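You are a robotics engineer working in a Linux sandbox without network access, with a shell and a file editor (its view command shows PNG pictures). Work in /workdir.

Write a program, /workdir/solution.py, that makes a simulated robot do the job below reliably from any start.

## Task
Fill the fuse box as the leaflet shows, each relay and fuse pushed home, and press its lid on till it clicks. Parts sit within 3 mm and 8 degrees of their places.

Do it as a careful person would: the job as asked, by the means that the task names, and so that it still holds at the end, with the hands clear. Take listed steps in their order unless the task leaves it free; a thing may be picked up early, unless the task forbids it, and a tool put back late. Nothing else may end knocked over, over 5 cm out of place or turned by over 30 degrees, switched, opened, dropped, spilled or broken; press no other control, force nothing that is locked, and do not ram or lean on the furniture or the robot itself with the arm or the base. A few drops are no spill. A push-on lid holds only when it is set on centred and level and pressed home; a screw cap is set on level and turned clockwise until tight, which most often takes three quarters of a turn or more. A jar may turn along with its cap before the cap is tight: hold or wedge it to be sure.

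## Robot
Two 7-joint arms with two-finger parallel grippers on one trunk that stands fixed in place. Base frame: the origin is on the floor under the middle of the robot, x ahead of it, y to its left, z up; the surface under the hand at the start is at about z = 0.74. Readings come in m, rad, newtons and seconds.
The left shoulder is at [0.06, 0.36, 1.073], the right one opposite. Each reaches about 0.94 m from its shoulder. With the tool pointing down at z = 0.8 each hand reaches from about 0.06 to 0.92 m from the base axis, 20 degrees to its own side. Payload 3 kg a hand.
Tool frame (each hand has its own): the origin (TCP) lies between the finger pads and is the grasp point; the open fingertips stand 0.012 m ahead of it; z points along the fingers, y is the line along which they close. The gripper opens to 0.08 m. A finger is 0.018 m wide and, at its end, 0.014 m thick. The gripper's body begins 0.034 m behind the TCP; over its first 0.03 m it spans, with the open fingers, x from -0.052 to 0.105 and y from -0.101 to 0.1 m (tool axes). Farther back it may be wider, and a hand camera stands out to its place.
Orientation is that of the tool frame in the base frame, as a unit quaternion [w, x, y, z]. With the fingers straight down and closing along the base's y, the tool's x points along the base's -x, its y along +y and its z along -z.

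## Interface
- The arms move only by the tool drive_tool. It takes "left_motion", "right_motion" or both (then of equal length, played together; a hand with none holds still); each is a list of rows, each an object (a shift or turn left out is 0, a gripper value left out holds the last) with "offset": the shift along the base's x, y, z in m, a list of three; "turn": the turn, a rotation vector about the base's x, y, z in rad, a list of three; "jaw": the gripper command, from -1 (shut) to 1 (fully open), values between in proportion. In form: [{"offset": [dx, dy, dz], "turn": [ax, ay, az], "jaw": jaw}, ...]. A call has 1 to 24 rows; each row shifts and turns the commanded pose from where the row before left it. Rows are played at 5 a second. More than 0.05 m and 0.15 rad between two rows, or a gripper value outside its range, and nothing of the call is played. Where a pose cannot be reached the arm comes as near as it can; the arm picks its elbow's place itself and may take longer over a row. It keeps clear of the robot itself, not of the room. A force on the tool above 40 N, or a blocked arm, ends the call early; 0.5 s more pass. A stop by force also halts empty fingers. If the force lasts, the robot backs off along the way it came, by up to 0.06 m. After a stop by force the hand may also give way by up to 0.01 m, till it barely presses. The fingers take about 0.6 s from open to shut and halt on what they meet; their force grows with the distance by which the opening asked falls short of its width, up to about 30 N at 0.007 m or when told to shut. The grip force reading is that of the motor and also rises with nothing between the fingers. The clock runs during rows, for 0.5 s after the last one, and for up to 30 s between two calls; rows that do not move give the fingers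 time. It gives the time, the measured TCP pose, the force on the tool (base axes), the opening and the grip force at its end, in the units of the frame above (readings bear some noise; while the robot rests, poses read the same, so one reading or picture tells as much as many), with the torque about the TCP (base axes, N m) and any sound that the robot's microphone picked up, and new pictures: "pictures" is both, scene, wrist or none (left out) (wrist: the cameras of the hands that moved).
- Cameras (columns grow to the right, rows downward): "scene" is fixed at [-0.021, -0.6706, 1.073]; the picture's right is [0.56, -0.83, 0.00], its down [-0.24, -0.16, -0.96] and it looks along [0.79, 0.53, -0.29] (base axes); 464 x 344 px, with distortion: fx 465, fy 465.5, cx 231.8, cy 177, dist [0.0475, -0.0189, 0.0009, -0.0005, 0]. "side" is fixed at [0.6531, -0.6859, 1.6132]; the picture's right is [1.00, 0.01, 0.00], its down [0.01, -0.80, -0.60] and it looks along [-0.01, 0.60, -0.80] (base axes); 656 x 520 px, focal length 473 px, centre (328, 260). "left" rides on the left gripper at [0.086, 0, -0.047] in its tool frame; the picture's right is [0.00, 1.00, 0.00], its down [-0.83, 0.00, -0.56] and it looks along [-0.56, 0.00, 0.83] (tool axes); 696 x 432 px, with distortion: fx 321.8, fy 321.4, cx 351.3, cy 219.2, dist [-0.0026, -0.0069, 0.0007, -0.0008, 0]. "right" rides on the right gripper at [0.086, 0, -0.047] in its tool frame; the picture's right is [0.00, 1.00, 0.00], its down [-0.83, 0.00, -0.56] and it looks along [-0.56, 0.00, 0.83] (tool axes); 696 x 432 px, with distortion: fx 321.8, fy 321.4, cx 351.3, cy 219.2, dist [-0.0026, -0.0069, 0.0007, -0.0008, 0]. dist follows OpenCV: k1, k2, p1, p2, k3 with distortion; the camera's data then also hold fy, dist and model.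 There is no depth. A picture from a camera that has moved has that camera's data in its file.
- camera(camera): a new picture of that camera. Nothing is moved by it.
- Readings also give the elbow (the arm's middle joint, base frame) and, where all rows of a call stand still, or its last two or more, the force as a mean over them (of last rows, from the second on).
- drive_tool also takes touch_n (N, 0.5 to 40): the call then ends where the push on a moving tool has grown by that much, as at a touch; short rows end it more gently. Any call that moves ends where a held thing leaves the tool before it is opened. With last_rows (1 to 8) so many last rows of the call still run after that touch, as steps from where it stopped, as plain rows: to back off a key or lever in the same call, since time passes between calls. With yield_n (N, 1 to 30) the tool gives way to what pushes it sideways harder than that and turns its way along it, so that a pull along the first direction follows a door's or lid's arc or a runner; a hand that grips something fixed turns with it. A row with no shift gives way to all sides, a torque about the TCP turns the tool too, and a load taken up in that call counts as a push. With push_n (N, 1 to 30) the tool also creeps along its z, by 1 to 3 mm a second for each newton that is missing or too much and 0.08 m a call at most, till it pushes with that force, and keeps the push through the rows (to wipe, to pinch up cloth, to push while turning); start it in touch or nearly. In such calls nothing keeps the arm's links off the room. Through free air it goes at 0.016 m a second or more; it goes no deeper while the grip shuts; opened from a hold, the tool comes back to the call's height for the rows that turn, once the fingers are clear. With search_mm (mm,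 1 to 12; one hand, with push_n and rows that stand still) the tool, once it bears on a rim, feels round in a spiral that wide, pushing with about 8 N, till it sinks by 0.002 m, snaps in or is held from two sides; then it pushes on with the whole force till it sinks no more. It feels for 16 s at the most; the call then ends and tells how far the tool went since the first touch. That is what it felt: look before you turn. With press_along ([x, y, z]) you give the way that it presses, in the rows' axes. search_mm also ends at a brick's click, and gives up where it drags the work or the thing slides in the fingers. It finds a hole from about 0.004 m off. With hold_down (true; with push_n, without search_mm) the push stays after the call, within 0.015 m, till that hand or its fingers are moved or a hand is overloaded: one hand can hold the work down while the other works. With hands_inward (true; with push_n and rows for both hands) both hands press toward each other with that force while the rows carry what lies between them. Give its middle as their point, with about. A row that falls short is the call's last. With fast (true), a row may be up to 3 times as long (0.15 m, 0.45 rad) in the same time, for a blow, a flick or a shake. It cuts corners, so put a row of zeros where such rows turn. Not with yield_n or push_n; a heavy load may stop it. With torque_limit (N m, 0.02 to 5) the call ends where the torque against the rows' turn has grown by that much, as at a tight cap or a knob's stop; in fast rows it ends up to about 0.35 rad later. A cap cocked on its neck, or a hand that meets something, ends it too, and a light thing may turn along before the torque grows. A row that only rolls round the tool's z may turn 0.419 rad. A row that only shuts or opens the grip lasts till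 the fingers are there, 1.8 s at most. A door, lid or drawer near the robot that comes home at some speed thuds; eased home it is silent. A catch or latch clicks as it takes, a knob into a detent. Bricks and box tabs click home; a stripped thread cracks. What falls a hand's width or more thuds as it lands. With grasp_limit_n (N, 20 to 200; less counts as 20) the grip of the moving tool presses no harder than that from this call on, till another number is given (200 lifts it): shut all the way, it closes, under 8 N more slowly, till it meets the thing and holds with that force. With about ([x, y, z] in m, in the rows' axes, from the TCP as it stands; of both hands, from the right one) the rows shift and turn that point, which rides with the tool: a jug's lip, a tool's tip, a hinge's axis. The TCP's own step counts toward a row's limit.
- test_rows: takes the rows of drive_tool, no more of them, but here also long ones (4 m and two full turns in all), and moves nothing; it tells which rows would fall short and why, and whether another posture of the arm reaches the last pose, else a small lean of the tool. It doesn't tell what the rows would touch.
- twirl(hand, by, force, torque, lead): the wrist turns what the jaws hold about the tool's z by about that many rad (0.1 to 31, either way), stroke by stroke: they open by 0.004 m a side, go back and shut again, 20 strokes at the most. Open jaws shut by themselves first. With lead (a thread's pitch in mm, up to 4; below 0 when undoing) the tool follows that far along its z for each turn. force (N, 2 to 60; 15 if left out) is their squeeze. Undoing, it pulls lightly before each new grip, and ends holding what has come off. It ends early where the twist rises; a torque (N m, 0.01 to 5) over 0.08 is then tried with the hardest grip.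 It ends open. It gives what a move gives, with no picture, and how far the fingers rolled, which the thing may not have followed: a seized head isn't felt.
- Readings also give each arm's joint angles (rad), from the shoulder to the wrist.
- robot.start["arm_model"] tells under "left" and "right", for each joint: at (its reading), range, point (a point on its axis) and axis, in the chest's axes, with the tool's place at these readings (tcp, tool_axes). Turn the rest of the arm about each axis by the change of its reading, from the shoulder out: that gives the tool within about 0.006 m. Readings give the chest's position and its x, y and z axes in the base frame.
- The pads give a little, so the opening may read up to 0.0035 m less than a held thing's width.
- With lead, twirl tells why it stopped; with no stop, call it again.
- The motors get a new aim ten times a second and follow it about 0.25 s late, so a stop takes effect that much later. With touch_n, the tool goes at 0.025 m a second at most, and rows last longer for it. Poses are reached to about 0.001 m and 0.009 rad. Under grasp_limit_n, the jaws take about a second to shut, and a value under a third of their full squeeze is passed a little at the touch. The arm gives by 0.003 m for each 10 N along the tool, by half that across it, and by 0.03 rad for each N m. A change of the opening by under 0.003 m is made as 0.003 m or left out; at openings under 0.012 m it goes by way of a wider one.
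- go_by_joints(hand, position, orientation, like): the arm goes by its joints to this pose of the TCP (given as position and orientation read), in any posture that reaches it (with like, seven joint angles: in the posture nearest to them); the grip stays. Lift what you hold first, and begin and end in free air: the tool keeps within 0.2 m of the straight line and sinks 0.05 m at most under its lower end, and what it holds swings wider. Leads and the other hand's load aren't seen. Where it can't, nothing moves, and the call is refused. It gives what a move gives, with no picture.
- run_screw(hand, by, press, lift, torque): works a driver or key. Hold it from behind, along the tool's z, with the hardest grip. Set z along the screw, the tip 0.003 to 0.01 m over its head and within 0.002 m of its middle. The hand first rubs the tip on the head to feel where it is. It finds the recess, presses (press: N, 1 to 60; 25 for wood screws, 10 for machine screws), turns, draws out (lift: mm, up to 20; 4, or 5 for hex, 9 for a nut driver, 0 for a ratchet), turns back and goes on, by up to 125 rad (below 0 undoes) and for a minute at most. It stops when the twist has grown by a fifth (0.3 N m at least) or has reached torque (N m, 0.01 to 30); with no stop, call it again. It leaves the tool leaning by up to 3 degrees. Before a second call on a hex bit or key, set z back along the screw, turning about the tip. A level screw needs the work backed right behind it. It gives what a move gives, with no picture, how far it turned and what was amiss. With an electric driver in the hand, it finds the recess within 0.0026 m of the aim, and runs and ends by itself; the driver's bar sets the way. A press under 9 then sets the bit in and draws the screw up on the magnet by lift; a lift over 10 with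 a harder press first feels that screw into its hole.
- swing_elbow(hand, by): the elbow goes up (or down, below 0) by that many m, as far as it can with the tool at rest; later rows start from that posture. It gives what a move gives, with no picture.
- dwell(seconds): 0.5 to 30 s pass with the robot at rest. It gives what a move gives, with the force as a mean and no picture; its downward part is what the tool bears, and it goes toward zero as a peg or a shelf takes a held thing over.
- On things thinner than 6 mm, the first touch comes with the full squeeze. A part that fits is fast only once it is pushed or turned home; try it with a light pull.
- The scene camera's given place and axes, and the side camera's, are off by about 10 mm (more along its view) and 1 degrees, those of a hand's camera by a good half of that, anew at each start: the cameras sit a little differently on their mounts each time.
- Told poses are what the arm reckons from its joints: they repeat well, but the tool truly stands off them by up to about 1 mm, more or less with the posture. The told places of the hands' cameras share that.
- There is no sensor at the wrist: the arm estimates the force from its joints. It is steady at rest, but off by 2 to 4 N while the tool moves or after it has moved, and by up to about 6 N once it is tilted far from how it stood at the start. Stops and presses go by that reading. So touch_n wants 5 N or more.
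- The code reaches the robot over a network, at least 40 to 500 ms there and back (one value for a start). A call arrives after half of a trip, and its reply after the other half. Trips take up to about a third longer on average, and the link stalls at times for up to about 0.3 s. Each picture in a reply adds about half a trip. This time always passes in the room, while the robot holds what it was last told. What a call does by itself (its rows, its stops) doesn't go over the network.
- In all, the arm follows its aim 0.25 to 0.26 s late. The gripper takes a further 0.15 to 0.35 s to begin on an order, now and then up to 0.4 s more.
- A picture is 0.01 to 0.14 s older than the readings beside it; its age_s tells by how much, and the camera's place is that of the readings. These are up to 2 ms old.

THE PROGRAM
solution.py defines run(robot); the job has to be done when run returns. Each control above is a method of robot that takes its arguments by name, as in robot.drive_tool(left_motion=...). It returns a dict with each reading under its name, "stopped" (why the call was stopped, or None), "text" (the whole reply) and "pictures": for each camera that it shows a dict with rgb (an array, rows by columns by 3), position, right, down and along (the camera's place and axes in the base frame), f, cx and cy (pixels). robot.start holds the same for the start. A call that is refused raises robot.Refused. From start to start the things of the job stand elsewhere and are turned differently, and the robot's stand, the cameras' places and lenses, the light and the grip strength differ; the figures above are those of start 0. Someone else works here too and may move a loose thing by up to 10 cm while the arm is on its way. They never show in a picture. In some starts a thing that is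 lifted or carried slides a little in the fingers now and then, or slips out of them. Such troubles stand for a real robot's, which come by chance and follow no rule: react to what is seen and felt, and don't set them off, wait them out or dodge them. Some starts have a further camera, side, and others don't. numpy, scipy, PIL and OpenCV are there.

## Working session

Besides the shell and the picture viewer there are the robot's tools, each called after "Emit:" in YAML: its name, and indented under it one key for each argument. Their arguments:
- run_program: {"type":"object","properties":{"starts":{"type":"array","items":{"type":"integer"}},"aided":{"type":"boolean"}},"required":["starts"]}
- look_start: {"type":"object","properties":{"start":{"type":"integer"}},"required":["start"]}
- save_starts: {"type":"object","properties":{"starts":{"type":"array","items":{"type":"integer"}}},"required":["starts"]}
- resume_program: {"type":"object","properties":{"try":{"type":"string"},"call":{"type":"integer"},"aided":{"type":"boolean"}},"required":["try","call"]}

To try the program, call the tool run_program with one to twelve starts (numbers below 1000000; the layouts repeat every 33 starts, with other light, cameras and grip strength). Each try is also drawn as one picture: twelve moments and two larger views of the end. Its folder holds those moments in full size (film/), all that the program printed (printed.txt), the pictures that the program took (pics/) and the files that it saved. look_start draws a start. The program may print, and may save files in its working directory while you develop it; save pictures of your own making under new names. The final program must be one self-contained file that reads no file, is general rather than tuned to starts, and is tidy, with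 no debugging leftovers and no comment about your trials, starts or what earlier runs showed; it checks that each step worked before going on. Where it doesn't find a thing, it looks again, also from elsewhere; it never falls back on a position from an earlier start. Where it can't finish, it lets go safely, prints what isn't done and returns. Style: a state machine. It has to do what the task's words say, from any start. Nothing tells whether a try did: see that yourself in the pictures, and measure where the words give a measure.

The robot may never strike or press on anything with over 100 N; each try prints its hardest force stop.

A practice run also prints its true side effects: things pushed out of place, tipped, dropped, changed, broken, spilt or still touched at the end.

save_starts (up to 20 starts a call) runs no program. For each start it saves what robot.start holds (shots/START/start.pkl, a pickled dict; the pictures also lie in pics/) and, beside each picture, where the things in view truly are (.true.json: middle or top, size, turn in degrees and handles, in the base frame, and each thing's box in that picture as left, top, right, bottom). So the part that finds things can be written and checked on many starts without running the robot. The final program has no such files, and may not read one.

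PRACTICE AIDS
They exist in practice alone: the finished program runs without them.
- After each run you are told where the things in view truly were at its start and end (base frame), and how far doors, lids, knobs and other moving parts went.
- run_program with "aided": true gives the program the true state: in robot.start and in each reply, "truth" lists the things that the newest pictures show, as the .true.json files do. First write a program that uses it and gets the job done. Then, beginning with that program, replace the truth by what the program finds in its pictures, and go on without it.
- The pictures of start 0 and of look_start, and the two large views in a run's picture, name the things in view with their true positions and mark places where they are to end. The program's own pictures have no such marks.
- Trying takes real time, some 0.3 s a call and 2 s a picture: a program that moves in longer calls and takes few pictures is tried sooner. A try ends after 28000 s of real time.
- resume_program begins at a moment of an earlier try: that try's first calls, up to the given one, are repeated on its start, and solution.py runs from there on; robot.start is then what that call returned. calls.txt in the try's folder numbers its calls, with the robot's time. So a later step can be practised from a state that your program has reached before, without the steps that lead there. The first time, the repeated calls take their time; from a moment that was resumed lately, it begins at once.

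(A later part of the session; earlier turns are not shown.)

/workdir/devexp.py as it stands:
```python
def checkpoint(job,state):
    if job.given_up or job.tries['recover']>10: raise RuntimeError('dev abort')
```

```bash
cd /workdir && ls && wc -l src/*.py && cat build.sh && cat src/h_job.py
```

```text
allbox.py
big.pkl
boxfit.py
build.sh
bundle.py
bundle2.py
cal.pkl
cal_all.py
col0.py
data.py
dev_survey.py
devexp.py
devexp_plain.py
devexp_rand.py
devexp_sab.py
devtail.py
dv.py
ed.py
env0.py
flakes.py
he.py
kv.py
lg.py
lg2.py
lg3.py
lg4.py
log.txt
mounts.pkl
parts.pkl
parts0.py
pics
pnp.pkl
pnp2.pkl
ref.npy
rows.npy
runs
shades.pkl
shots
show.py
solution.py
src
src_bak17
src_bak21
start0
t1.py
t10.py
t11.py
t12.py
t13.py
t14.py
t15.py
t16.py
t17.py
t18.py
t19.py
t2.py
t20.py
t21.py
t22.py
t23.py
t24.py
t25.py
t26.py
t27.py
t28.py
t29.py
t3.py
t30.py
t31.py
t32.py
t33.py
t34.py
t4.py
t5.py
t6.py
t7.py
t8.py
t9.py
tr.py
util.py
v
viz.py
xlib.py
xlib2.py
   258 src/a_core.py
   189 src/b_model.py
   124 src/c_box.py
   199 src/d_fit.py
   276 src/e_find.py
   209 src/f_arms.py
   332 src/g_plan.py
   617 src/h_job.py
  2204 total
#!/bin/bash
cd /workdir
if [ "$1" = final ]; then cat src/[a-z]_*.py | grep -v '#dev$' > solution.py
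else cat src/[a-z]_*.py > solution.py; python - <<'P'
t=open('devtail.py').read().replace("exec(open('/workdir/devexp.py').read())",open('devexp.py').read())
open('solution.py','a').write(t)
P
fi
python -c "import ast;ast.parse(open('solution.py').read())" && wc -l solution.py


# ------------------------------------------------------- the state machine

class State(Enum):
    FIND_BOX = auto()
    CALIBRATE = auto()
    SURVEY = auto()
    CHOOSE = auto()
    SEARCH = auto()
    MAKE_ROOM = auto()
    APPROACH = auto()
    DRAG = auto()
    PICK = auto()
    PUT_DOWN = auto()
    HAND_OVER = auto()
    INSERT = auto()
    PRESS_PART = auto()
    FIND_LID = auto()
    TAKE_LID = auto()
    SET_LID = auto()
    PRESS_LID = auto()
    RECOVER = auto()
    LEAVE = auto()
    DONE = auto()


HOVER = 0.06
EMPTY = 5 * MM          # fingers that shut to less than this hold nothing
PLAIN_GRASP = 8         # the cost up to which a grasp is preferred to dragging the part clear
PARKED = {hand: Pose((0.37, 0.6 * SIDE[hand], 0.98), pointing_down(-SIDE[hand] * 20 * DEG)) for hand in HANDS}
WORK_AREA = (0.63, 0, 0.79), (0.15, 0.25)       # where the box is looked for: middle, and reach along x and y
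WHOLE_BENCH = (-0.35, 0.44), (-0.6, 0.6)        # x and y from the middle of the box
NEAR_STANDS = [(-0.22, 0.33, 0.3, 0, 0), (-0.02, 0.36, 0.28, -90, -25), (-0.02, 0.1, 0.28, -90, -25),
               (-0.24, 0.13, 0.26, 0, -20)]
FAR_STANDS = [(0.05, 0.3, 0.25, 0, 0), (0.1, 0.45, 0.25, -45, 0)]
FRONT_STANDS = [(-0.15, 0.05, 0.25, -30, -5), (-0.28, 0.2, 0.28, 0, -30)]
STAND_SHIFTS = [(0, 0, 0, 0, 0), (-0.02, 0.06, 0.02, -15, -6), (-0.02, -0.05, 0, 10, 6)]


class Job:
    """Each state is a method of the same name that does one step, checks it and names the next state."""

    def __init__(self, robot):
        self.arms, self.scene = Arms(robot), None
        self.views, self.tries, self.given_up = [], Counter(), set()
        self.socket = self.part = self.grasp = None     # the work in hand; no part means the lid
        self.holder = self.held = None                  # which hand holds it, and its pose in that hand
        self.lost_at = self.lid_left_at = None
        self.surveyed = self.lid_on = False
        self.stand_shifts = itertools.cycle(STAND_SHIFTS)

    def run(self):
        state = State.FIND_BOX
        while state is not State.DONE:
            log('==', state.name, self.arms.reading['clock'], self.socket)  #dev
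            checkpoint(self, state)  #dev
            try:
                state = getattr(self, state.name.lower())()
            except (Interrupted, self.arms.robot.Refused, ValueError):
                if not issubclass(sys.exc_info()[0], Interrupted): say(traceback.format_exc())  #dev
                say('INT', state.name, NCALL[0], str(sys.exc_info()[1]).split('): ')[-1][:18].replace('the held thing lef', 'slip') or 'short')  #dev
                state = State.DONE if state is State.LEAVE and not self.again("leave", 2) else State.RECOVER
        self.report()

    def again(self, what, limit):
        """Counts a try at something and tells whether it is still within the limit."""
        self.tries[what] += 1
        return self.tries[what] <= limit

    def report(self):
        missing = [str(socket) for socket in SOCKETS if not self.scene or socket not in self.scene.seated]
        undone = [f"the {name} is not in" for name in missing] + ["the lid is not on"] * (not self.lid_on)
        print("Not done: " + "; ".join(undone) if undone else "All parts are pushed home and the lid is on.")

    # Moving about

    def load(self, hand):
        if hand != self.holder:
            return NO_BLOCKS
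        return (self.part.kind.bulk if self.part else LID.blocks).at(self.held)

    def travel(self, hand, goal, opening=None):
        other = OTHER[hand]
        obstacles = (self.scene.obstacles(self.part if self.holder else None)
                     + hand_blocks(self.arms.aim(other), self.arms.opening(other), self.load(other)))
        widest = max(self.arms.opening(hand), opening or 0)
        route = plan_route(hand, self.arms.aim(hand), goal, widest, self.load(hand), obstacles, self.scene.deck)
        self.arms.go(hand, *route, opening=opening)
        if self.holder and self.arms.opening(self.holder) < EMPTY:
            raise Interrupted("the hand is empty")

    def park(self, hand):
        if np.linalg.norm(self.arms.aim(hand).p - PARKED[hand].p) > 0.02:
            self.travel(hand, PARKED[hand])
        if abs(self.arms.joints(hand)[2]) > 0.8:
            self.arms.unwind(hand, PARKED[hand])

    def send(self, hand, goal, opening=None):
        """Takes a hand somewhere once the other one is out of the way. An upper arm
        that has wound itself round is first unwound at its own parking place."""
        self.park(OTHER[hand])
        if not -1.3 < self.arms.joints(hand)[2] < (2.0 if hand == self.holder else 1.4):
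            log('WOUND', NCALL[0])  #dev
            self.park(hand)
        self.travel(hand, goal, opening)

    def descend(self, grasp, beyond=0.0):
        """Lowers a hand gently onto a grasp. Tells how far above it the hand has ended."""
        hand = grasp.hand
        self.send(hand, grasp.pose.moved(EZ * (HOVER - 15 * MM)), grasp.opening)
        self.arms.settle(hand, grasp.pose.moved(EZ * 27 * MM))
        self.arms.feel(hand, EZ * (grasp.pose.p[2] - beyond - self.arms.pose(hand).p[2]), 6)
        log('descend', (self.arms.pose(hand).p - grasp.pose.p) / MM, self.arms.reading['stopped'])  #dev
        return self.arms.pose(hand).p[2] - grasp.pose.p[2]

    def let_go(self, opening):
        hand, self.holder = self.holder, None
        self.arms.set_opening(hand, opening)
        self.arms.rise(hand, HOVER)

    def press(self, hand, spot):
        """Presses on a spot with the shut fingertips. Tells whether that clicked, and how high the spot then is."""
        pose = Pose(spot + EZ * TIP, inserting_axes(hand, self.scene.deck))
        self.descend(Grasp(hand, pose, 0, 0, False, 0), 4 * MM)
        clicked = self.arms.push_down(hand, 25 * MM)
        height = self.arms.pose(hand).p[2] - pose.p[2]
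        self.arms.rise(hand, HOVER)
        say('PRESS', clicked, round(height / MM, 1))  #dev
        return clicked, height

    # Looking about

    def look_from(self, hand, pose, opening=None):
        with suppress(FellShort):
            self.arms.go(hand, pulled_in(hand, pose), opening=opening)
        self.views.append(self.arms.look(hand))
        return self.views[-1]

    def look_over(self, hand, stands):
        """Pictures from above, each with the camera at (x, y, z) from the deck and the tool at (yaw, pitch)."""
        for x, y, z, yaw, pitch in stands:
            axes = pointing_down(yaw * SIDE[hand] * DEG, pitch * DEG)
            self.look_from(hand, Pose(self.scene.deck.p + vec(x, y * SIDE[hand], z) - axes @ TOLD_MOUNT.p, axes))

    def look_round(self, target, distance):
        """Pictures of a place from three sides."""
        hand = min(HANDS, key=lambda h: np.linalg.norm(target - SHOULDER[h]))
        self.views, obstacles = [], self.scene.obstacles()
        for yaw, pitch in ((0, -15), (-70, -10), (45, -5)):
            pose = pulled_in(hand, aimed_at(target, pointing_down(SIDE[hand] * yaw * DEG, pitch * DEG), distance))
            pose.p[0] = max(pose.p[0], 0.36)
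            while clearance(pose, obstacles, FULL_OPENING) < 0.02:
                pose = pose.moved(vec(-0.01, 0, 0.005))
            with suppress(FellShort):
                self.send(hand, pose, FULL_OPENING)
            self.views.append(self.arms.look(hand))

    def look_everywhere(self):
        """Pictures of the whole bench, each time from slightly different stands."""
        self.views = []
        stands = np.array(NEAR_STANDS + FAR_STANDS + FRONT_STANDS) + next(self.stand_shifts)
        for hand in HANDS:
            self.send(hand, PARKED[hand], FULL_OPENING)
            self.look_over(hand, stands)

    def find_box(self):
        if not self.again("box", 3):
            return State.LEAVE
        pitch, yaw = ((12, 25), (0, 35), (20, 10))[self.tries["box"] - 1]
        self.arms.follow({hand: [Pose((0.42, 0.2 * side, 1.06), pointing_down(-side * yaw * DEG, pitch * DEG))]
                          for hand, side in SIDE.items()})
        self.views = [self.arms.look(hand) for hand in HANDS]
        score, _, deck = max((rough_box(view, *WORK_AREA) for view in self.views), key=lambda match: match[0])
        self.scene = Scene(deck)
        log('box', score, deck.p)  #dev
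        return State.CALIBRATE if score > 0.12 else State.FIND_BOX

    def calibrate(self):
        """Each hand looks over its half of the bench, and at the box from five sides."""
        rough, solved = self.scene.deck, {}
        self.arms.follow({hand: [PARKED[hand]] for hand in HANDS})
        for hand in HANDS:
            side, sightings = SIDE[hand], []
            self.look_over(hand, NEAR_STANDS)
            for yaw, pitch, roll, opening in ((0, 5, 0, 0.08), (40, -15, 0, 0.05), (-45, -10, -20, 0.05),
                                              (-90, 10, 0, 0.08), (-90, -20, 0, 0.08)):
                axes = pointing_down(yaw * side * DEG, pitch * DEG) @ rot(EX * roll * side * DEG)
                view = self.look_from(hand, aimed_at(rough.p, axes, 0.21), opening)
                _, guess, deck = rough_box(view, rough.p, (0.04, 0.04))
                camera = camera_over_deck(view, guess)
                if camera:
                    sightings.append((view, camera))
            self.arms.go(hand, self.arms.aim(hand).moved(EZ * 0.05), PARKED[hand])
            if len(sightings) < 3:
                return State.FIND_BOX
            solved[hand] = solve_mount(sightings, deck)
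        decks = [deck for _, _, deck in solved.values()]
        self.scene = Scene(flat_pose(*np.mean([deck.p for deck in decks], 0), np.mean([deck.yaw for deck in decks])))
        for hand, (told_mount, mount, deck) in solved.items():
            self.arms.mounting[hand] = told_mount, mount, self.scene.deck.p - deck.p
            self.arms.bias[hand] = self.scene.deck.p - deck.p
        for view in self.views:
            view.place(*self.arms.mounting[view.hand])
        log('deck', self.scene.deck.p, self.scene.deck.yaw, self.arms.bias)  #dev
        return State.SURVEY

    def survey(self):
        scene = self.scene
        self.look_over("right", FAR_STANDS)
        scene.leaflet = find_leaflet(self.views, scene.bench, scene.screen())
        if not scene.leaflet and self.again("leaflet", 1):
            self.look_everywhere()
            return State.SURVEY
        scene.lid = find_lid(self.views, scene.bench, scene.screen(lid=False))
        self.note_parts(*WHOLE_BENCH)
        self.surveyed = True
        log('parts', len(scene.loose), scene.leaflet is not None, scene.lid is not None, sum(p.awkward for p in scene.loose))  #dev
        return State.CHOOSE

    def note_parts(self, xs, ys):
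        """Adds the lacking parts that the newest pictures show to the scene."""
        scene = self.scene
        found = find_parts(self.views, scene.bench, scene.screen(), xs, ys, self.open_sockets(), scene.loose)
        scene.loose += found
        for part in found:
            in_time = scene.obstacles(part) + scene.in_time_seated(part.kind)
            part.awkward = scene.on_deck(part) or not plan_pick(part, HANDS, in_time, PLAIN_GRASP)
        return found

    def note_parts_afresh(self):
        """A falling part may have pushed others away, so old places count only where nothing new is known."""
        scene = self.scene
        remembered, scene.loose = scene.loose, []
        found = self.note_parts(*WHOLE_BENCH)
        for part in remembered:
            if (any(part.suits(socket) for socket in lacking(self.open_sockets(), scene.loose))
                    and part.bulk.gaps(scene.parts_but(part)).min() > -3 * MM):
                scene.loose.append(part)
        return found

    def search(self):
        """Looks for lacking parts: round the place where one was last seen, and failing that everywhere."""
        if self.lost_at is None:
            self.look_everywhere()
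            found = self.note_parts_afresh()
        else:
            self.look_round(self.lost_at, 0.28)
            x, y, _ = self.scene.bench.into(self.lost_at)
            found = self.note_parts((max(x - 0.22, WHOLE_BENCH[0][0]), x + 0.22), (y - 0.22, y + 0.22))
        for part in found:
            part.just_found = True
        if len(found) > 3: say('FOUNDALL', NCALL[0], len(found), len(self.scene.loose), len(self.open_sockets()), round(min(p.score for p in found), 2))  #dev
        (log if len(found) > 3 or len(found) == 1 and found[0].score > 0.66 and found[0].middle[2] < 0.762 else say)('FOUND', NCALL[0], self.lost_at is None, [(p.colour, p.kind.name[:3], round(float(p.score), 2), (p.middle / MM).round().astype(int).tolist(), p.pose.R[2].round(1).tolist()) for p in found])  #dev
        for view in self.views: keep('search', self, found[0].pose if found else None, view)  #dev
        look_further, self.lost_at = not found and self.lost_at is not None, None
        return State.SEARCH if look_further else State.CHOOSE

    # The parts

    def open_sockets(self):
        return [socket for socket in SOCKETS if socket not in self.scene.seated and socket not in self.given_up]

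    def givers(self, part):
        return givers_for(next(socket for socket in self.open_sockets() if part.suits(socket)), self.scene.deck)

    def plan(self, parts):
        """The part that is easiest to get at, and how: by a plain grasp, by a drag, or by any grasp."""
        scene = self.scene

        def pick(part, dearest):
            fumbled = self.tries["pick", part] >= 2 and dearest == PLAIN_GRASP
            return None if fumbled else plan_pick(part, self.givers(part), scene.obstacles(part), dearest)

        for planner in (lambda part: pick(part, PLAIN_GRASP),
                        lambda part: plan_part_drag(part, scene.obstacles(part), scene.floor),
< truncated lines 380-440 >
...ng)
            seen = find_again(part, self.arms.look(planned.hand), scene.bench, scene.screen() + scene.parts_but(part))
            keep('near', self, (seen or part).pose)  #dev
            if seen is None and not part.just_found:
                say('UNSEEN', NCALL[0])  #dev
                return self.lose_part(part.middle)
            if seen is None:
                break
            log('seen %.2f' % seen.score, (seen.middle - part.middle) / MM, rotvec_of(seen.pose.R @ part.pose.R.T) / DEG, seen.middle)  #dev
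            part.pose, part.views = seen.pose, seen.views
            self.grasp = self.plan([part])[1]
            if self.grasp is None:
                return State.CHOOSE
            if self.grasp.hand == planned.hand and np.linalg.norm(self.grasp.pose.p - planned.pose.p) < 15 * MM:
                break
        part.just_found = False
        return State.DRAG if self.grasp.end else State.PICK

    def drag(self):
        """Presses a fingertip on the part, or on the lid, and draws it over the mat."""
        arms, grasp, hand = self.arms, self.grasp, self.grasp.hand
        touching = -4 * MM < self.descend(grasp, 7 * MM) < 5 * MM
        start = arms.pose(hand)
        if touching:
            goal = arms.aim(hand).moved(1.1 * (grasp.end.p - grasp.pose.p))
            path = [arms.aim(hand)] * 5 + [Pose(goal.p, grasp.end.R)]
            arms.follow({hand: path}, step=3 * MM, push_n=6, press_along=[0, 0, -1])
        spot = start.of(EZ * TIP)
        shift = (arms.pose(hand).of(EZ * TIP) - spot) * (0.9, 0.9, 0)
        motion = flat_pose(*spot + shift, 0.9 * Pose(R=arms.pose(hand).R @ start.R.T).yaw) @ Pose(-spot)
        say('DRAG', self.part and self.part.kind.name[:3], touching, ((grasp.end.p - grasp.pose.p) / MM).round()[:2], (shift / MM).round()[:2], round(grasp.cost))  #dev
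        arms.rise(hand, HOVER)
        if not self.part:
            self.scene.lid = motion @ self.scene.lid
            return State.FIND_LID
        self.part.pose, self.part.views = motion @ self.part.pose, []
        self.tries["pick", self.part] = 0
        return self.lose_part(self.part.middle)

    def pick(self):
        arms, grasp, part, hand = self.arms, self.grasp, self.part, self.grasp.hand
        log('grasp', hand, grasp.direct, '%.1f' % grasp.cost, grasp.width, grasp.opening, np.array(lean_and_yaw(hand, grasp.pose)[0]) / DEG)  #dev
        if self.descend(grasp) > 3.5 * MM:
            say('BLOCKED', NCALL[0])  #dev
            arms.rise(hand, HOVER)
            self.tries["pick", part] += 1
            part.views = []
            return State.CHOOSE
        self.held = between_pads(part.kind, arms.pose(hand).inv() @ part.pose)
        self.holder = hand
        self.held = as_felt(part.kind, self.held, arms.set_opening(hand, 0))
        if self.scene.on_deck(part) and not arms.pull_free(hand):
            self.let_go(grasp.opening)
            return State.PRESS_PART
        arms.go(hand, arms.aim(hand).moved(EZ * 10 * MM), arms.aim(hand).moved(EZ * HOVER), step=0.02)
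        if arms.opening(hand) < EMPTY:
            say('EMPTY', NCALL[0])  #dev
            return self.lose_part(part.middle)
        ready = grasp.direct and abs(width_between_pads(part.kind, self.held) - arms.opening(hand)) < 3 * MM
        return State.HAND_OVER if ready and part.suits(self.socket) else State.PUT_DOWN

    def put_down(self):
        """Lays the held part on the free mat in front of the box."""
        arms, hand, part, scene = self.arms, self.holder, self.part, self.scene
        opening = min(arms.opening(hand) + 10 * MM, FULL_OPENING)
        pose = plan_put_down(hand, arms.aim(hand), part, self.held, opening, self.givers(part), scene)
        self.send(hand, pose.moved(EZ * HOVER))
        arms.go(hand, pose.moved(EZ * 15 * MM))
        arms.feel(hand, EZ * (pose.p[2] - arms.pose(hand).p[2]), 6)
        log('put', pose.p, (arms.pose(hand).p - pose.p) / MM, arms.reading['stopped'])  #dev
        part.pose = laid_on(scene.floor, part.kind, arms.pose(hand) @ self.held)
        self.let_go(opening)
        return self.lose_part(part.middle)

    def check_hold(self, *spreads):
        """Measures how the part sits between the fingers, and tells whether it showed. One picture says
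        little about the distance, so the first, narrow spread wins unless a wider one fits far better."""
        view = self.arms.look(self.holder)
        keep('held', self, self.held)  #dev
        fits = [fit_held(self.part, self.held, view, spread) for spread in spreads]
        held, score = fits[-1] if fits[-1][1] > fits[0][1] + 0.12 else fits[0]
        log('held %.2f' % score, (held.p - self.held.p) / MM, rotvec_of(held.R @ self.held.R.T) / DEG, self.arms.opening(self.holder))  #dev
        if held is not fits[0][0]: say('SLID', NCALL[0])  #dev
        if score > 0.4:
            self.held = between_pads(self.part.kind, held)
        return score > 0.28

    def hand_over(self):
        """The other hand takes the part by its head, which turns it upright."""
        arms, giver, part, deck = self.arms, self.holder, self.part, self.scene.deck
        taker, kind = OTHER[giver], part.kind
        self.send(giver, Pose(deck.p * (1, 0, 1) + vec(-0.185, 0, 0.03), pointing_down(-SIDE[giver] * 90 * DEG)))
        shown = self.check_hold((2, 0.3, 0.7, 0, 1, 0), (3, 0.5, 4, 0, 10, 0))
        plan = shown and plan_handover(giver, kind, self.held, deck)
        if not plan:
            say('NOHAND', NCALL[0])  #dev
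            return State.PUT_DOWN
        offer, take, taken = plan
        opening, stand_off = kind.size[0] + 8 * MM, Pose((-0.05, 0, -0.06))
        arms.go(giver, offer)
        self.travel(taker, take @ stand_off, opening)
        view = arms.look(taker)
        expected = arms.pose(giver) @ offer.inv() @ take @ taken
        offered = fit_offered(part, expected, view, arms.pose(giver), arms.opening(giver))
        log('offered', expected.into(offered.p) / MM, rotvec_of(expected.R.T @ offered.R) / DEG)  #dev
        keep('offer', self, view.tool.inv() @ offered)  #dev
        take = offered @ taken.inv()
        arms.settle(taker, take @ Pose(-EZ * 18 * MM))
        touched = arms.feel(taker, take.p - arms.pose(taker).p, 8)
        taken = between_pads(kind, arms.pose(taker).inv() @ offered)
        log('take', take.into(arms.pose(taker).p) / MM, touched)  #dev
        if touched or abs(arms.set_opening(taker, 0) + PAD_GIVE - kind.size[0]) > 1.4 * MM:
            say('NOTAKE', NCALL[0], touched, arms.opening(taker))  #dev
            arms.set_opening(taker, opening)
            arms.go(taker, take @ Pose(-EZ * 0.06))
            return State.PUT_DOWN
        arms.set_opening(giver, arms.opening(giver) + 12 * MM)
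        self.holder, self.held = taker, taken
        arms.go(taker, take @ Pose(-EZ * 0.045))
        arms.go(giver, offer.moved(vec(0, 0.12 * SIDE[giver], 0.05)))
        return State.INSERT

    def insert(self):
        arms, hand, part, deck = self.arms, self.holder, self.part, self.scene.deck
        kind, axes, seat = part.kind, inserting_axes(hand, deck), deck @ self.socket.place
        self.send(hand, Pose(vec(deck.p[0] - 0.17, 0.03 * SIDE[hand], deck.p[2] + 0.06), axes))
        if not self.check_hold((0.4, 0.3, 2.5, 0, 0.5, 0)) or self.held.R[2, 2] > -math.cos(12 * DEG):
            say('BADHOLD', NCALL[0])  #dev
            return State.PUT_DOWN
        home = max((pose @ self.held.inv() for pose in kind.equals(seat)), key=lambda pose: np.trace(pose.R.T @ axes))
        contacts, start = kind.contact_mm * MM, home.moved(EZ * (kind.contact_mm + 4) * MM)
        start = start.moved(dev_offset(self))  #dev
        self.travel(hand, home.moved(EZ * 0.055))
        arms.settle(hand, start, self.held.of(-EZ * contacts))
        t0, p0 = arms.reading['clock'], arms.pose(hand).p - home.p  #dev
        snapped = arms.feel_in(hand) or arms.push_down(hand, 18 * MM)
        proud = arms.pose(hand).p[2] - home.p[2]
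        log('IN', self.socket, hand, snapped, p0 / MM, (arms.pose(hand).p - home.p) / MM, arms.force(hand), '%.1f' % (arms.reading['clock'] - t0))  #dev
        if not snapped and proud > contacts - 3 * MM and arms.pull_free(hand):
            say('MISS', NCALL[0], self.socket.colour, kind.name[:3], round(proud / MM, 1))  #dev
            arms.go(hand, home.moved(EZ * 0.055))
            return State.INSERT if self.again(("insert", part), 1) else State.PUT_DOWN
        part.pose = seat
        self.let_go(kind.size[0] + 4 * MM)
        return self.seat_part() if snapped else State.PRESS_PART

    def seat_part(self):
        self.scene.loose.remove(self.part)
        self.scene.seated[self.socket] = self.part
        return State.CHOOSE

    def press_part(self):
        """The part went into its socket but did not snap, so the fingertips press on its head."""
        hand = min(HANDS, key=lambda h: np.linalg.norm(self.arms.pose(h).p - self.part.middle))
        clicked, height = self.press(hand, self.part.pose.of(EZ * self.part.kind.size[2]))
        return self.seat_part() if clicked or abs(height) < 1.5 * MM else self.lose_part(self.part.middle)

    # The lid

    def find_lid(self):
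        """Looks closely at the lid where it was, or else everywhere, and plans how to get it."""
        scene = self.scene
        if not self.again("lid", 14):
            return State.LEAVE
        last = self.lid_left_at or scene.lid
        if last:
            self.look_round(vec(*last.p[:2], scene.floor + LID_TOP), 0.3)
        else:
            self.look_everywhere()
        scene.lid = find_lid(self.views, scene.bench, scene.screen(lid=False), self.lid_left_at)
        for view in self.views: keep('lid', self, scene.lid, view)  #dev
        log('lid', scene.lid and (scene.lid.p, scene.lid.yaw / DEG))  #dev
        self.lid_left_at = None
        if self.open_sockets():
            return State.CHOOSE
        if not scene.lid:
            return State.FIND_LID
        if scene.lid_on_seat() and self.again("press lid", 1):
            return State.PRESS_LID
        self.grasp = plan_lid_fetch(scene)
        if not self.grasp:
            return State.FIND_LID
        return State.TAKE_LID if self.grasp.width else State.DRAG

    def take_lid(self):
        arms, scene, grasp, hand = self.arms, self.scene, self.grasp, self.grasp.hand
        on_box = scene.lid.p[2] > scene.floor + LID_SEAT / 2
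        self.send(hand, grasp.pose.moved(EZ * HOVER), grasp.opening)
        moved = not (on_box or lid_still_at(scene.lid, arms.look(hand)))
        keep('lid', self, scene.lid)  #dev
        self.lid_left_at = scene.lid if on_box else None
        if moved and self.again("lid moved", 3) or self.descend(grasp) > 4 * MM:
            say('LIDMOVED', NCALL[0])  #dev
            arms.go(hand, grasp.pose.moved(EZ * HOVER))
            return State.FIND_LID
        held = arms.pose(hand).inv() @ scene.lid
        self.holder, self.held = hand, held.moved(-EY * held.of(EZ * HANDLE_TOP)[1])
        if abs(arms.set_opening(hand, 0) - grasp.width) > 4 * MM:
            self.let_go(grasp.opening)
            return State.FIND_LID
        if on_box and not arms.pull_free(hand, LID_WEIGHT):
            self.let_go(grasp.opening)
            self.lid_on = scene.lid_on_seat()
            return State.LEAVE if self.lid_on else State.PRESS_LID
        grasp.end = grasp.end @ grasp.pose.inv() @ scene.lid @ self.held.inv()
        scene.lid, self.tries["press lid"] = None, 0
        arms.go(hand, arms.aim(hand).moved(EZ * 10 * MM), grasp.pose.moved(EZ * 0.09), step=0.02)
        return State.SET_LID

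    def set_lid(self):
        """Lowers the lid level over the parts, and pushes it down by its handle."""
        arms, hand, home = self.arms, self.holder, self.grasp.end
        self.send(hand, home.moved(EZ * HOVER))
        arms.look(hand)  #dev
        keep('lid', self, arms.pose(hand) @ self.held)  #dev
        arms.feel(hand, -EZ * (HOVER - 24 * MM), 8)
        if arms.pose(hand).p[2] < home.p[2] + 28 * MM:
            arms.settle(hand, home.moved(EZ * 20 * MM), self.held.p)
            arms.feel(hand, -EZ * 20 * MM, 8)
            self.lid_on = arms.pose(hand).p[2] < home.p[2] + 7 * MM and arms.push_down(hand, 25 * MM)
        say('LID', self.lid_on, ((arms.pose(hand).p - home.p) / MM).round(1))  #dev
        self.scene.lid = self.lid_left_at = arms.pose(hand) @ self.held
        self.let_go(self.grasp.opening)
        return State.LEAVE if self.lid_on else State.FIND_LID

    def press_lid(self):
        """The lid sits on the box but has not clicked, so the fingertips press on its handle."""
        spot = self.scene.lid.of(EZ * HANDLE_TOP)
        self.lid_on = self.press(min(HANDS, key=lambda h: np.linalg.norm(spot - SHOULDER[h])), spot)[0]
        self.lid_left_at = self.scene.lid
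        return State.LEAVE if self.lid_on else State.FIND_LID

    # When a move was cut short, and at the end

    def recover(self):
        """Notes what has slipped out of the fingers, gets both hands into free air and takes the work up again."""
        arms, hand = self.arms, self.holder
        if not self.again("recover", 30):
            return State.LEAVE
        arms.ordered = {h: arms.told(h) for h in HANDS}
        if hand and arms.opening(hand) < EMPTY:
            fallen = arms.pose(hand) @ self.held
            if self.part:
                self.lose_part(fallen.p)
            else:
                self.holder, self.lid_left_at = None, fallen
            arms.set_opening(hand, 15 * MM)
        elif hand and not arms.pull_free(hand, 0 if self.part else LID_WEIGHT):
            self.let_go(arms.opening(hand) + 5 * MM)
            return self.lose_part(arms.pose(hand).p) if self.part else State.FIND_LID
        for hand in HANDS:
            self.get_clear(hand)
        if not self.surveyed:
            return State.FIND_BOX
        if self.holder:
            return State.PUT_DOWN if self.part else State.SET_LID
        if self.lost_at is not None:
            return State.SEARCH
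        return State.LEAVE if self.lid_on else State.CHOOSE

    def get_clear(self, hand):
        """Raises a hand a little; or much, to unwind it, if the shoulder has come to its stop."""
        pose, stuck = self.arms.pose(hand), abs(self.arms.joints(hand)[0]) > 2.8
        room = PARKED[hand].p[2] - pose.p[2]
        if room > 5 * MM:
            self.arms.follow({hand: [pulled_in(hand, pose.moved(EZ * (room if stuck else 0.03)))]})
        if stuck:
            self.arms.unwind(hand, PARKED[hand])

    def leave(self):
        """Sets down what a hand may still hold, and takes both hands away."""
        if self.holder:
            self.arms.feel(self.holder, -EZ * 0.25, 6)
            self.let_go(self.arms.opening(self.holder) + 10 * MM)
        for hand in HANDS if self.scene else ():
            self.park(hand)
        return State.DONE


def run(robot):
    Job(robot).run()
```

```bash
cd /workdir && sed -n 258,335p src/h_job.py && cat src/e_find.py
```

```text
    # The parts

    def open_sockets(self):
        return [socket for socket in SOCKETS if socket not in self.scene.seated and socket not in self.given_up]

    def givers(self, part):
        return givers_for(next(socket for socket in self.open_sockets() if part.suits(socket)), self.scene.deck)

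    def plan(self, parts):
        """The part that is easiest to get at, and how: by a plain grasp, by a drag, or by any grasp."""
        scene = self.scene

        def pick(part, dearest):
            fumbled = self.tries["pick", part] >= 2 and dearest == PLAIN_GRASP
            return None if fumbled else plan_pick(part, self.givers(part), scene.obstacles(part), dearest)

        for planner in (lambda part: pick(part, PLAIN_GRASP),
                        lambda part: plan_part_drag(part, scene.obstacles(part), scene.floor),
                        lambda part: pick(part, math.inf)):
            options = [(part, grasp) for part in parts if (grasp := planner(part))]
            if options:
                return min(options, key=lambda option: option[1].cost + 10 * (not option[1].direct))
        return parts[0], None

    def choose(self):
        """Takes up the leaflet's next socket; but first the parts that a fuller box would shut in."""
        sockets = self.open_sockets()
        if not sockets:
            self.part = None
            return State.LEAVE if self.given_up else State.FIND_LID
        self.socket = sockets[0]
        wanted = [part for part in self.scene.loose if any(part.suits(socket) for socket in sockets)]
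        parts = [part for part in wanted if part.awkward]
        if not (parts and self.again("clearing", 40)):
            parts = [part for part in wanted if part.suits(self.socket)]
            if not (self.again(self.socket, 14) and (parts or self.again(("search", self.socket), 2))):
                self.given_up.add(self.socket)
                return State.CHOOSE
        if not parts:
            return State.SEARCH
        self.part, self.grasp = self.plan(parts)
        return State.APPROACH if self.grasp else State.MAKE_ROOM

    def make_room(self):
        """No hand gets at the part, so what lies next to it is moved away."""
        scene, middle = self.scene, self.part.middle
        say('ROOM', self.part.colour, self.part.kind.name)  #dev

        def lid_distance(lid):
            return LID.blocks.at(lid).distances(middle).min()

        if scene.lid and 0.015 < lid_distance(scene.lid) < 0.1 and self.again(("lid from", self.part), 1):
            enough = lid_distance(scene.lid) + 0.05
            self.grasp = plan_lid_drag(scene, lambda lid: lid_distance(lid) > enough, scene.lid.p)
            if self.grasp:
                self.part = None
                return State.DRAG
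        neighbours = [part for part in scene.loose if np.linalg.norm(part.middle - middle) < 0.09
                      and not part.awkward and part is not self.part]
        if neighbours and self.again(("room for", self.part), 3):
            min(neighbours, key=lambda part: np.linalg.norm(part.middle - middle)).awkward = True
        elif self.part.awkward:
            self.part.awkward = False
        else:
            return self.lose_part(middle)
        return State.CHOOSE

    def lose_part(self, place):
        if self.part in self.scene.loose:
            self.scene.loose.remove(self.part)
        self.lost_at, self.holder = vec(*place[:2], self.scene.floor + 0.01), None
        return State.SEARCH

    def approach(self):
        """Stands the hand over the part and makes sure of it with a close look."""
        scene, part = self.scene, self.part
        for _ in range(2):


# -------------------------------------------------------- finding the parts

@dataclass(eq=False)
class Part:
    kind: Kind
    colour: str
    pose: Pose
    score: float
    views: list = field(default_factory=list)   # pictures that show it where it lies now
    awkward: bool = False                       # whether it has to be moved before the box fills up
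    just_found: bool = False

    @property
    def middle(self):
        return self.pose.of(self.kind.middle)

    @property
    def bulk(self):
        return self.kind.bulk.at(self.pose)

    def suits(self, socket):
        return self.kind is socket.kind and self.colour == socket.colour


def housing_shade(kind, pose, sights):
    """Hue, saturation and brightness of the face of a housing that points up most."""
    axis = np.abs(pose.R[2]).argmax()
    face = np.array(list(itertools.product(np.linspace(-0.38, 0.38, 5), repeat=3)))
    face[:, axis] = 0.5 * np.sign(pose.R[2, axis])
    points = pose.of(kind.middle + np.unique(face, axis=0) * kind.size)
    return shade(np.median(np.vstack([sample(view.colour, view.project(points)) for view, _ in sights]), 0))


def colour_of(kind, pose, sights):
    hue, _, light = housing_shade(kind, pose, sights)
    if kind is SQUARE:
        return "black" if light < 95 else "grey"
    return min({s.colour for s in SOCKETS if s.kind is kind}, key=lambda c: abs(wrap(hue - HUES[c][0], 360)))


def laid_on(floor, kind, pose):
    """The pose in which a part comes to rest on a level surface, on the face that is nearest to lying flat."""
    up = np.abs(pose.R[2]).argmax()
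    axis = np.cross(pose.R[:, up] * np.sign(pose.R[2, up]), EZ)
    axes = rot(unit(axis) * math.asin(min(np.linalg.norm(axis), 1))) @ pose.R
    level = Pose(pose.of(kind.middle) - axes @ kind.middle, axes)
    return level.moved(EZ * (floor - kind.bulk.at(level).corners()[..., 2].min()))


def flat_if_on_deck(kind, colours, pose, sights, bench):
    """A part close above the deck is taken to lie flat on it, unless the pictures speak against that."""
    flat = laid_on(bench.p[2] + DECK_HEIGHT, kind, pose)
    middle = pose.of(kind.middle)
    if np.linalg.norm(flat.of(kind.middle) - middle) > 11 * MM or BOX.at(bench).distances(middle).min() > 35 * MM:
        return pose
    for spread in ((4, 4, 0, 0, 0, 5), (1.5, 1.5, 0, 0, 0, 3)):
        flat = align(kind.shape, colours, flat, sights, Pose(flat.of(kind.middle)), mm_and_degrees(spread))
    loss = agreement(kind.shape, colours, pose, sights)[0] - agreement(kind.shape, colours, flat, sights)[0]
    return flat if loss < 0.125 else pose


def fit_part(kind, colour, place, views, bench, screen, stances, anchor=None, level=0.0):
    """The best explanation as one kind of part of what lies at a place, on something that is about
    level above the mat. The anchor is the point of the part that is taken to be there; the middle
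    of its housing if left out."""
    sights = clearest(views, screen, place, 3)
    shape, colours = kind.shape, kind.colours(colour)
    uneven = (PLATES + HOLDERS).at(bench)
    tilted = level > 0 or uneven.distances(place).min() < 32 * MM
    spreads = [(2, 2, 2.5, 8, 8, 8), (1.5, 1.5, 1.5, 5, 5, 5)] if tilted else [(2, 2, 0.7, 0, 0, 8)]
    if level > 0:
        spreads.insert(0, (3, 3, 5, 14, 14, 10))
    best = Part(kind, colour, Pose(place), 0.0)
    for stance in stances if sights else ():
        resting = kind.resting(stance)
        if anchor is not None:
            resting = resting.moved(-resting.of(anchor) * (1, 1, 0))
        ground = vec(*place[:2], bench.p[2] + (level or 3 * MM * tilted))
        for _, pose in sweep(shape, colours, resting, ground, sights, 9 * MM, np.arange(0, 360, 15) * DEG)[:3]:
            for spread in spreads:
                pose = align(shape, colours, pose, sights, Pose(pose.of(kind.middle)), mm_and_degrees(spread))
            score = agreement(shape, colours, pose, sights)[0] - (0 if stance in kind.stances else 0.05)
            solid = kind.bulk[:1] if level else kind.bulk
            sunk = -solid.at(pose).gaps(uneven + (MAT + BOX).at(bench)).min()
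            score -= 0.05 * max(sunk / MM - 3, 0)
            if not tilted:
                pose = pose.moved(EZ * (bench.p[2] + resting.p[2] - pose.p[2]))
            if score > best.score:
                best = Part(kind, colour_of(kind, pose, sights), pose, score, [view for view, _ in sights])
    if level and best.score > 0.3:
        best.pose = flat_if_on_deck(kind, colours, best.pose, sights, bench)
    return best


def find_again(part, view, bench, screen):
    """A better fit of a part with the help of a close view, or None if it is not there any more."""
    kind, sights = part.kind, [with_hand(view, screen)]
    colours = kind.colours(part.colour)
    pose = align(kind.shape, colours, part.pose, sights, Pose(part.middle), mm_and_degrees((1.5, 1.5, 1, 3, 3, 5)))
    across_sight = np.cross(pose.of(kind.middle) - part.middle, unit(part.middle - view.pose.p))
    unmoved = agreement(kind.shape, colours, pose, sights)[0] > 0.55 and np.linalg.norm(across_sight) < 2.5 * MM
    level = part.bulk.corners()[..., 2].min() - bench.p[2]
    for stances, least in (([stance_of(part.pose)], 0.7), (STANCES, 0.55)):
        seen = fit_part(kind, part.colour, part.middle, [view] + (part.views if unmoved else []), bench, screen,
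                        stances, level=level if level > 10 * MM else 0.0)
        if seen.score > least and seen.colour == part.colour:
            return seen
    return None


def between_pads(kind, held):
    """A part's pose in the hand once the closing fingers have turned and centred it."""
    across = np.abs(held.R[1]).argmax()
    axis = np.cross(held.R[:, across] * np.sign(held.R[1, across]), EY)
    axes = rot(unit(axis) * math.asin(min(np.linalg.norm(axis), 1))) @ held.R
    middle = kind.middle - EZ * kind.contact_mm * MM / 2 * (across == 2)
    return Pose(held.of(middle) * (1, 0, 1) - axes @ middle, axes)


def width_between_pads(kind, held):
    return np.abs(held.R[1]) @ kind.size


def as_felt(kind, held, opening):
    """The pose in the hand, given a quarter turn if the opening shows that the other sides are gripped."""
    turned = held @ flat_pose(0, 0, 0, 90 * DEG)
    misfits = [abs(width_between_pads(kind, pose) - PAD_GIVE - opening) for pose in (held, turned)]
    return turned if misfits[1] < min(misfits[0] - 0.1 * MM, 1.5 * MM) else held


def fit_held(part, held, view, spread):
    """The pose in the hand that a picture shows, and how well it shows it."""
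    shape, colours = part.kind.shape, part.kind.colours(part.colour)
    sights = [(view, fingers(view.opening + 1.5 * MM).at(view.tool))]
    frame = Pose((view.tool @ held).of(part.kind.middle), view.tool.R)
    pose = align(shape, colours, view.tool @ held, sights, frame, mm_and_degrees(spread))
    return view.tool.inv() @ pose, agreement(shape, colours, pose, sights)[0]


def fit_offered(part, expected, view, giver, opening):
    """The pose of a part in the other hand, from a picture that looks onto its head.
    It is centred between that hand's fingers, so only their depth on it is in doubt."""
    shape, colours = part.kind.shape, part.kind.colours(part.colour)
    sights = [(view, (fingers(opening) + PALM).at(giver) + fingers(view.opening).at(view.tool))]
    frame = Pose(expected.of(part.kind.middle), giver.R)
    pose = align(shape, colours, expected, sights, frame, mm_and_degrees((0.4, 0.3, 2, 0.5, 0.5, 0.5)))
    log('offer score %.2f' % agreement(shape, colours, pose, sights)[0])  #dev
    return pose if agreement(shape, colours, pose, sights)[0] > 0.4 else expected


def candidates(views, bench, screen, xs, ys, wanted, any_stance, level):
    """Fits of the wanted sockets' parts to whatever has their colours in a stretch of the bench."""
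    found = []
    for kind in KINDS:
        colours = sorted({"dull" if kind is SQUARE else s.colour for s in wanted if s.kind is kind})
        if not colours:
            continue
        height = kind.size.min() / 2 + 3 * MM
        grid = level_grid(bench, xs, ys, level + height, 2.5 * MM)
        votes = vote(views, screen, grid, colours + ["brass"] * (kind is SQUARE))
        if level:
            level_topped = screen[np.abs(screen.axes[:, 2]).max(1) > 0.99]
            borne = np.array([level_topped.distances(row - EZ * height).min(1) < 8 * MM for row in grid])
            votes = {colour: values * borne for colour, values in votes.items()}
        seeds = [(colour, place, None) for colour in colours
                 for place in peaks(votes[colour], grid, kind.size.max() * 0.8, 0.3, 3 if level else 7)]
        if kind is SQUARE:
            seeds += [("dull", place, -EZ * 6 * MM)
                      for place in peaks(votes["brass"], grid, 16 * MM, 0.12, 4 if level else 12)]
        stances = STANCES if any_stance else kind.stances
        found += [fit_part(kind, colour, place, views, bench, screen, stances, anchor, level)
                  for colour, place, anchor in seeds]
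    return found


def relays_on_deck(views, bench, screen):
    """A square relay hardly stands out from the deck, but it gives itself away by hiding the printed outlines."""
    deck = bench @ Pose(EZ * DECK_HEIGHT)
    points, tangents = outline_points(SOCKETS, 10)
    points, tangents = deck.of(points), tangents @ deck.R.T
    free = screen.distances(points + EZ * 8 * MM).min(1) > 4 * MM
    grid = level_grid(deck, (-0.075, 0.075), (-0.12, 0.12), 18 * MM, 2.5 * MM)
    hidden, due = np.zeros(grid.shape[:2]), np.full(grid.shape[:2], 3.0)
    for view, around in clearest(views, screen, deck.p + EZ * 0.04, 3):
        shown = free & view.inside(view.project(points), 6) & (around.first_hit(view.pose.p, points + EZ * MM) > 1)
        missing = ~find_lines(view, points, tangents, 1.5)[2]
        crossings = points + (view.pose.p - points) * 18 * MM / (view.pose.p[2] - deck.p[2])
        near = np.linalg.norm(grid[:, :, None] - crossings[shown], axis=-1) < 14 * MM
        hidden, due = hidden + near @ missing[shown].astype(float), due + near.sum(-1)
    fits = [fit_part(SQUARE, "dull", place, views, bench, screen, STANCES, level=DECK_HEIGHT)
            for place in peaks(hidden / due, grid, 14 * MM, 0.45, 1)]
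    return [replace(part, score=part.score + 0.2) for part in fits]


def lacking(sockets, parts):
    """The sockets that are left over when each part is given to one that it suits."""
    sockets = list(sockets)
    for part in parts:
        suited = [socket for socket in sockets if part.suits(socket)]
        if suited:
            sockets.remove(suited[0])
    return sockets


def find_parts(views, bench, screen, xs, ys, sockets, known):
    """Parts for those sockets that none of the known parts is for. What is found is masked for
    the next search, which brings out close neighbours. The last one also looks on top of things."""
    parts = []
    for least, any_stance, levels in ((0.66, False, [0]), (0.66, True, [0]), (0.55, True, [0, 19, 35, 50, 62, 74])):
        wanted = lacking(sockets, known + parts)
        if not wanted:
            break
        taken = Blocks.join(part.bulk for part in known + parts)
        found = [part for level in levels
                 for part in candidates(views, bench, screen + taken, xs, ys, wanted, any_stance, level * MM)]
        if any(levels) and any(socket.kind is SQUARE for socket in wanted):
            found += relays_on_deck(views, bench, screen + taken)
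        for part in sorted(found, key=lambda part: -part.score):
            if (part.score > least and part.bulk.gaps(taken).min() > -3 * MM
                    and screen.distances(part.middle).min() > 0):
                taken += part.bulk
                if any(part.suits(socket) for socket in lacking(sockets, known + parts)):
                    parts.append(part)
    return parts


def find_leaflet(views, bench, screen):
    """The middle of the leaflet's lower edge, or None."""
    grid = level_grid(bench, (0.1, 0.42), (-0.5, 0.65), 0, 4 * MM)
    votes = vote(views, screen, grid, ("pale", "mat"))
    score, pose = best_placement(votes["pale"] - votes["mat"], grid, Blocks.from_mm((0, 16, -210, 210, -1, 1)),
                                 Blocks.from_mm((-16, 6, -250, 250, -1, 1)), np.arange(-30, 30.1, 1.5) * DEG)
    return pose if score > 0.7 else None


def rough_lid(views, bench, screen):
    """The lid's place on the mat to about a centimetre, or None."""
    grid = level_grid(bench, (-0.35, 0.46), (-0.62, 0.62), 20 * MM, 5 * MM)
    votes = vote(views, screen, grid, ("smoke", "mat"))
    footprint = LID.blocks[:1].at(Pose(-EZ * 20 * MM))
    score, pose = best_placement(votes["smoke"] - votes["mat"], grid, footprint, footprint.grown(25 * MM),
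                                 np.arange(-90, 90, 4) * DEG)
    return pose.moved(-EZ * 20 * MM) if score > 0.5 else None


def fit_lid(pose, views, screen, spreads):
    """The lid's pose near a given one, and how well the pictures show it there."""
    sights, colours = clearest(views, screen, pose.of(EZ * LID_TOP), 4), ["smoke"] * len(LID.blocks)
    for spread in spreads:
        pose = align(LID, colours, pose, sights, Pose(pose.of(EZ * LID_TOP)), mm_and_degrees(spread))
    return pose, agreement(LID, colours, pose, sights)[0]


def lid_still_at(pose, view):
    """Whether a close view shows the lid's handle where it was."""
    sights = [with_hand(view, NO_BLOCKS)]
    seen = align(HANDLE, ["dark"], pose, sights, Pose(pose.of(EZ * LID_TOP)), mm_and_degrees((3, 3, 0.3, 0, 0, 2)))
    log('lid near', agreement(HANDLE, ["dark"], seen, sights)[0], (seen.p - pose.p) / MM, (seen.yaw - pose.yaw) / DEG)  #dev
    return agreement(HANDLE, ["dark"], seen, sights)[0] > 0.4 and np.linalg.norm(seen.p - pose.p) < 5.5 * MM


def find_lid(views, bench, screen, fallen_at=None):
    """The lid's pose, or None. Where it has fallen, it may lie askew on top of other things."""
    fits = [(None, 0.36)]
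    rough = rough_lid(views, bench, screen + PLATES.at(bench))
    if rough:
        fits.append(fit_lid(rough, views, screen, ((8, 8, 1, 0, 0, 4), (3, 3, 0.3, 0, 0, 2))))
    if fallen_at:
        random = np.random.default_rng(0)
        for height in np.tile((LID_SEAT, LID_SEAT + 9 * MM, 20 * MM, 60 * MM, 75 * MM), 6):
            guess = flat_pose(*fallen_at.p[:2], bench.p[2] + height, fallen_at.yaw)
            guess = guess.nudged(random.standard_normal(6) * mm_and_degrees((10, 10, 0, 6, 6, 3)))
            fits.append(fit_lid(guess, views, screen, ((12, 12, 8, 7, 7, 5), (5, 5, 4, 3, 3, 2), (2, 2, 2, 1, 1, 1))))
    return max(fits, key=lambda fit: fit[1])[0]
```

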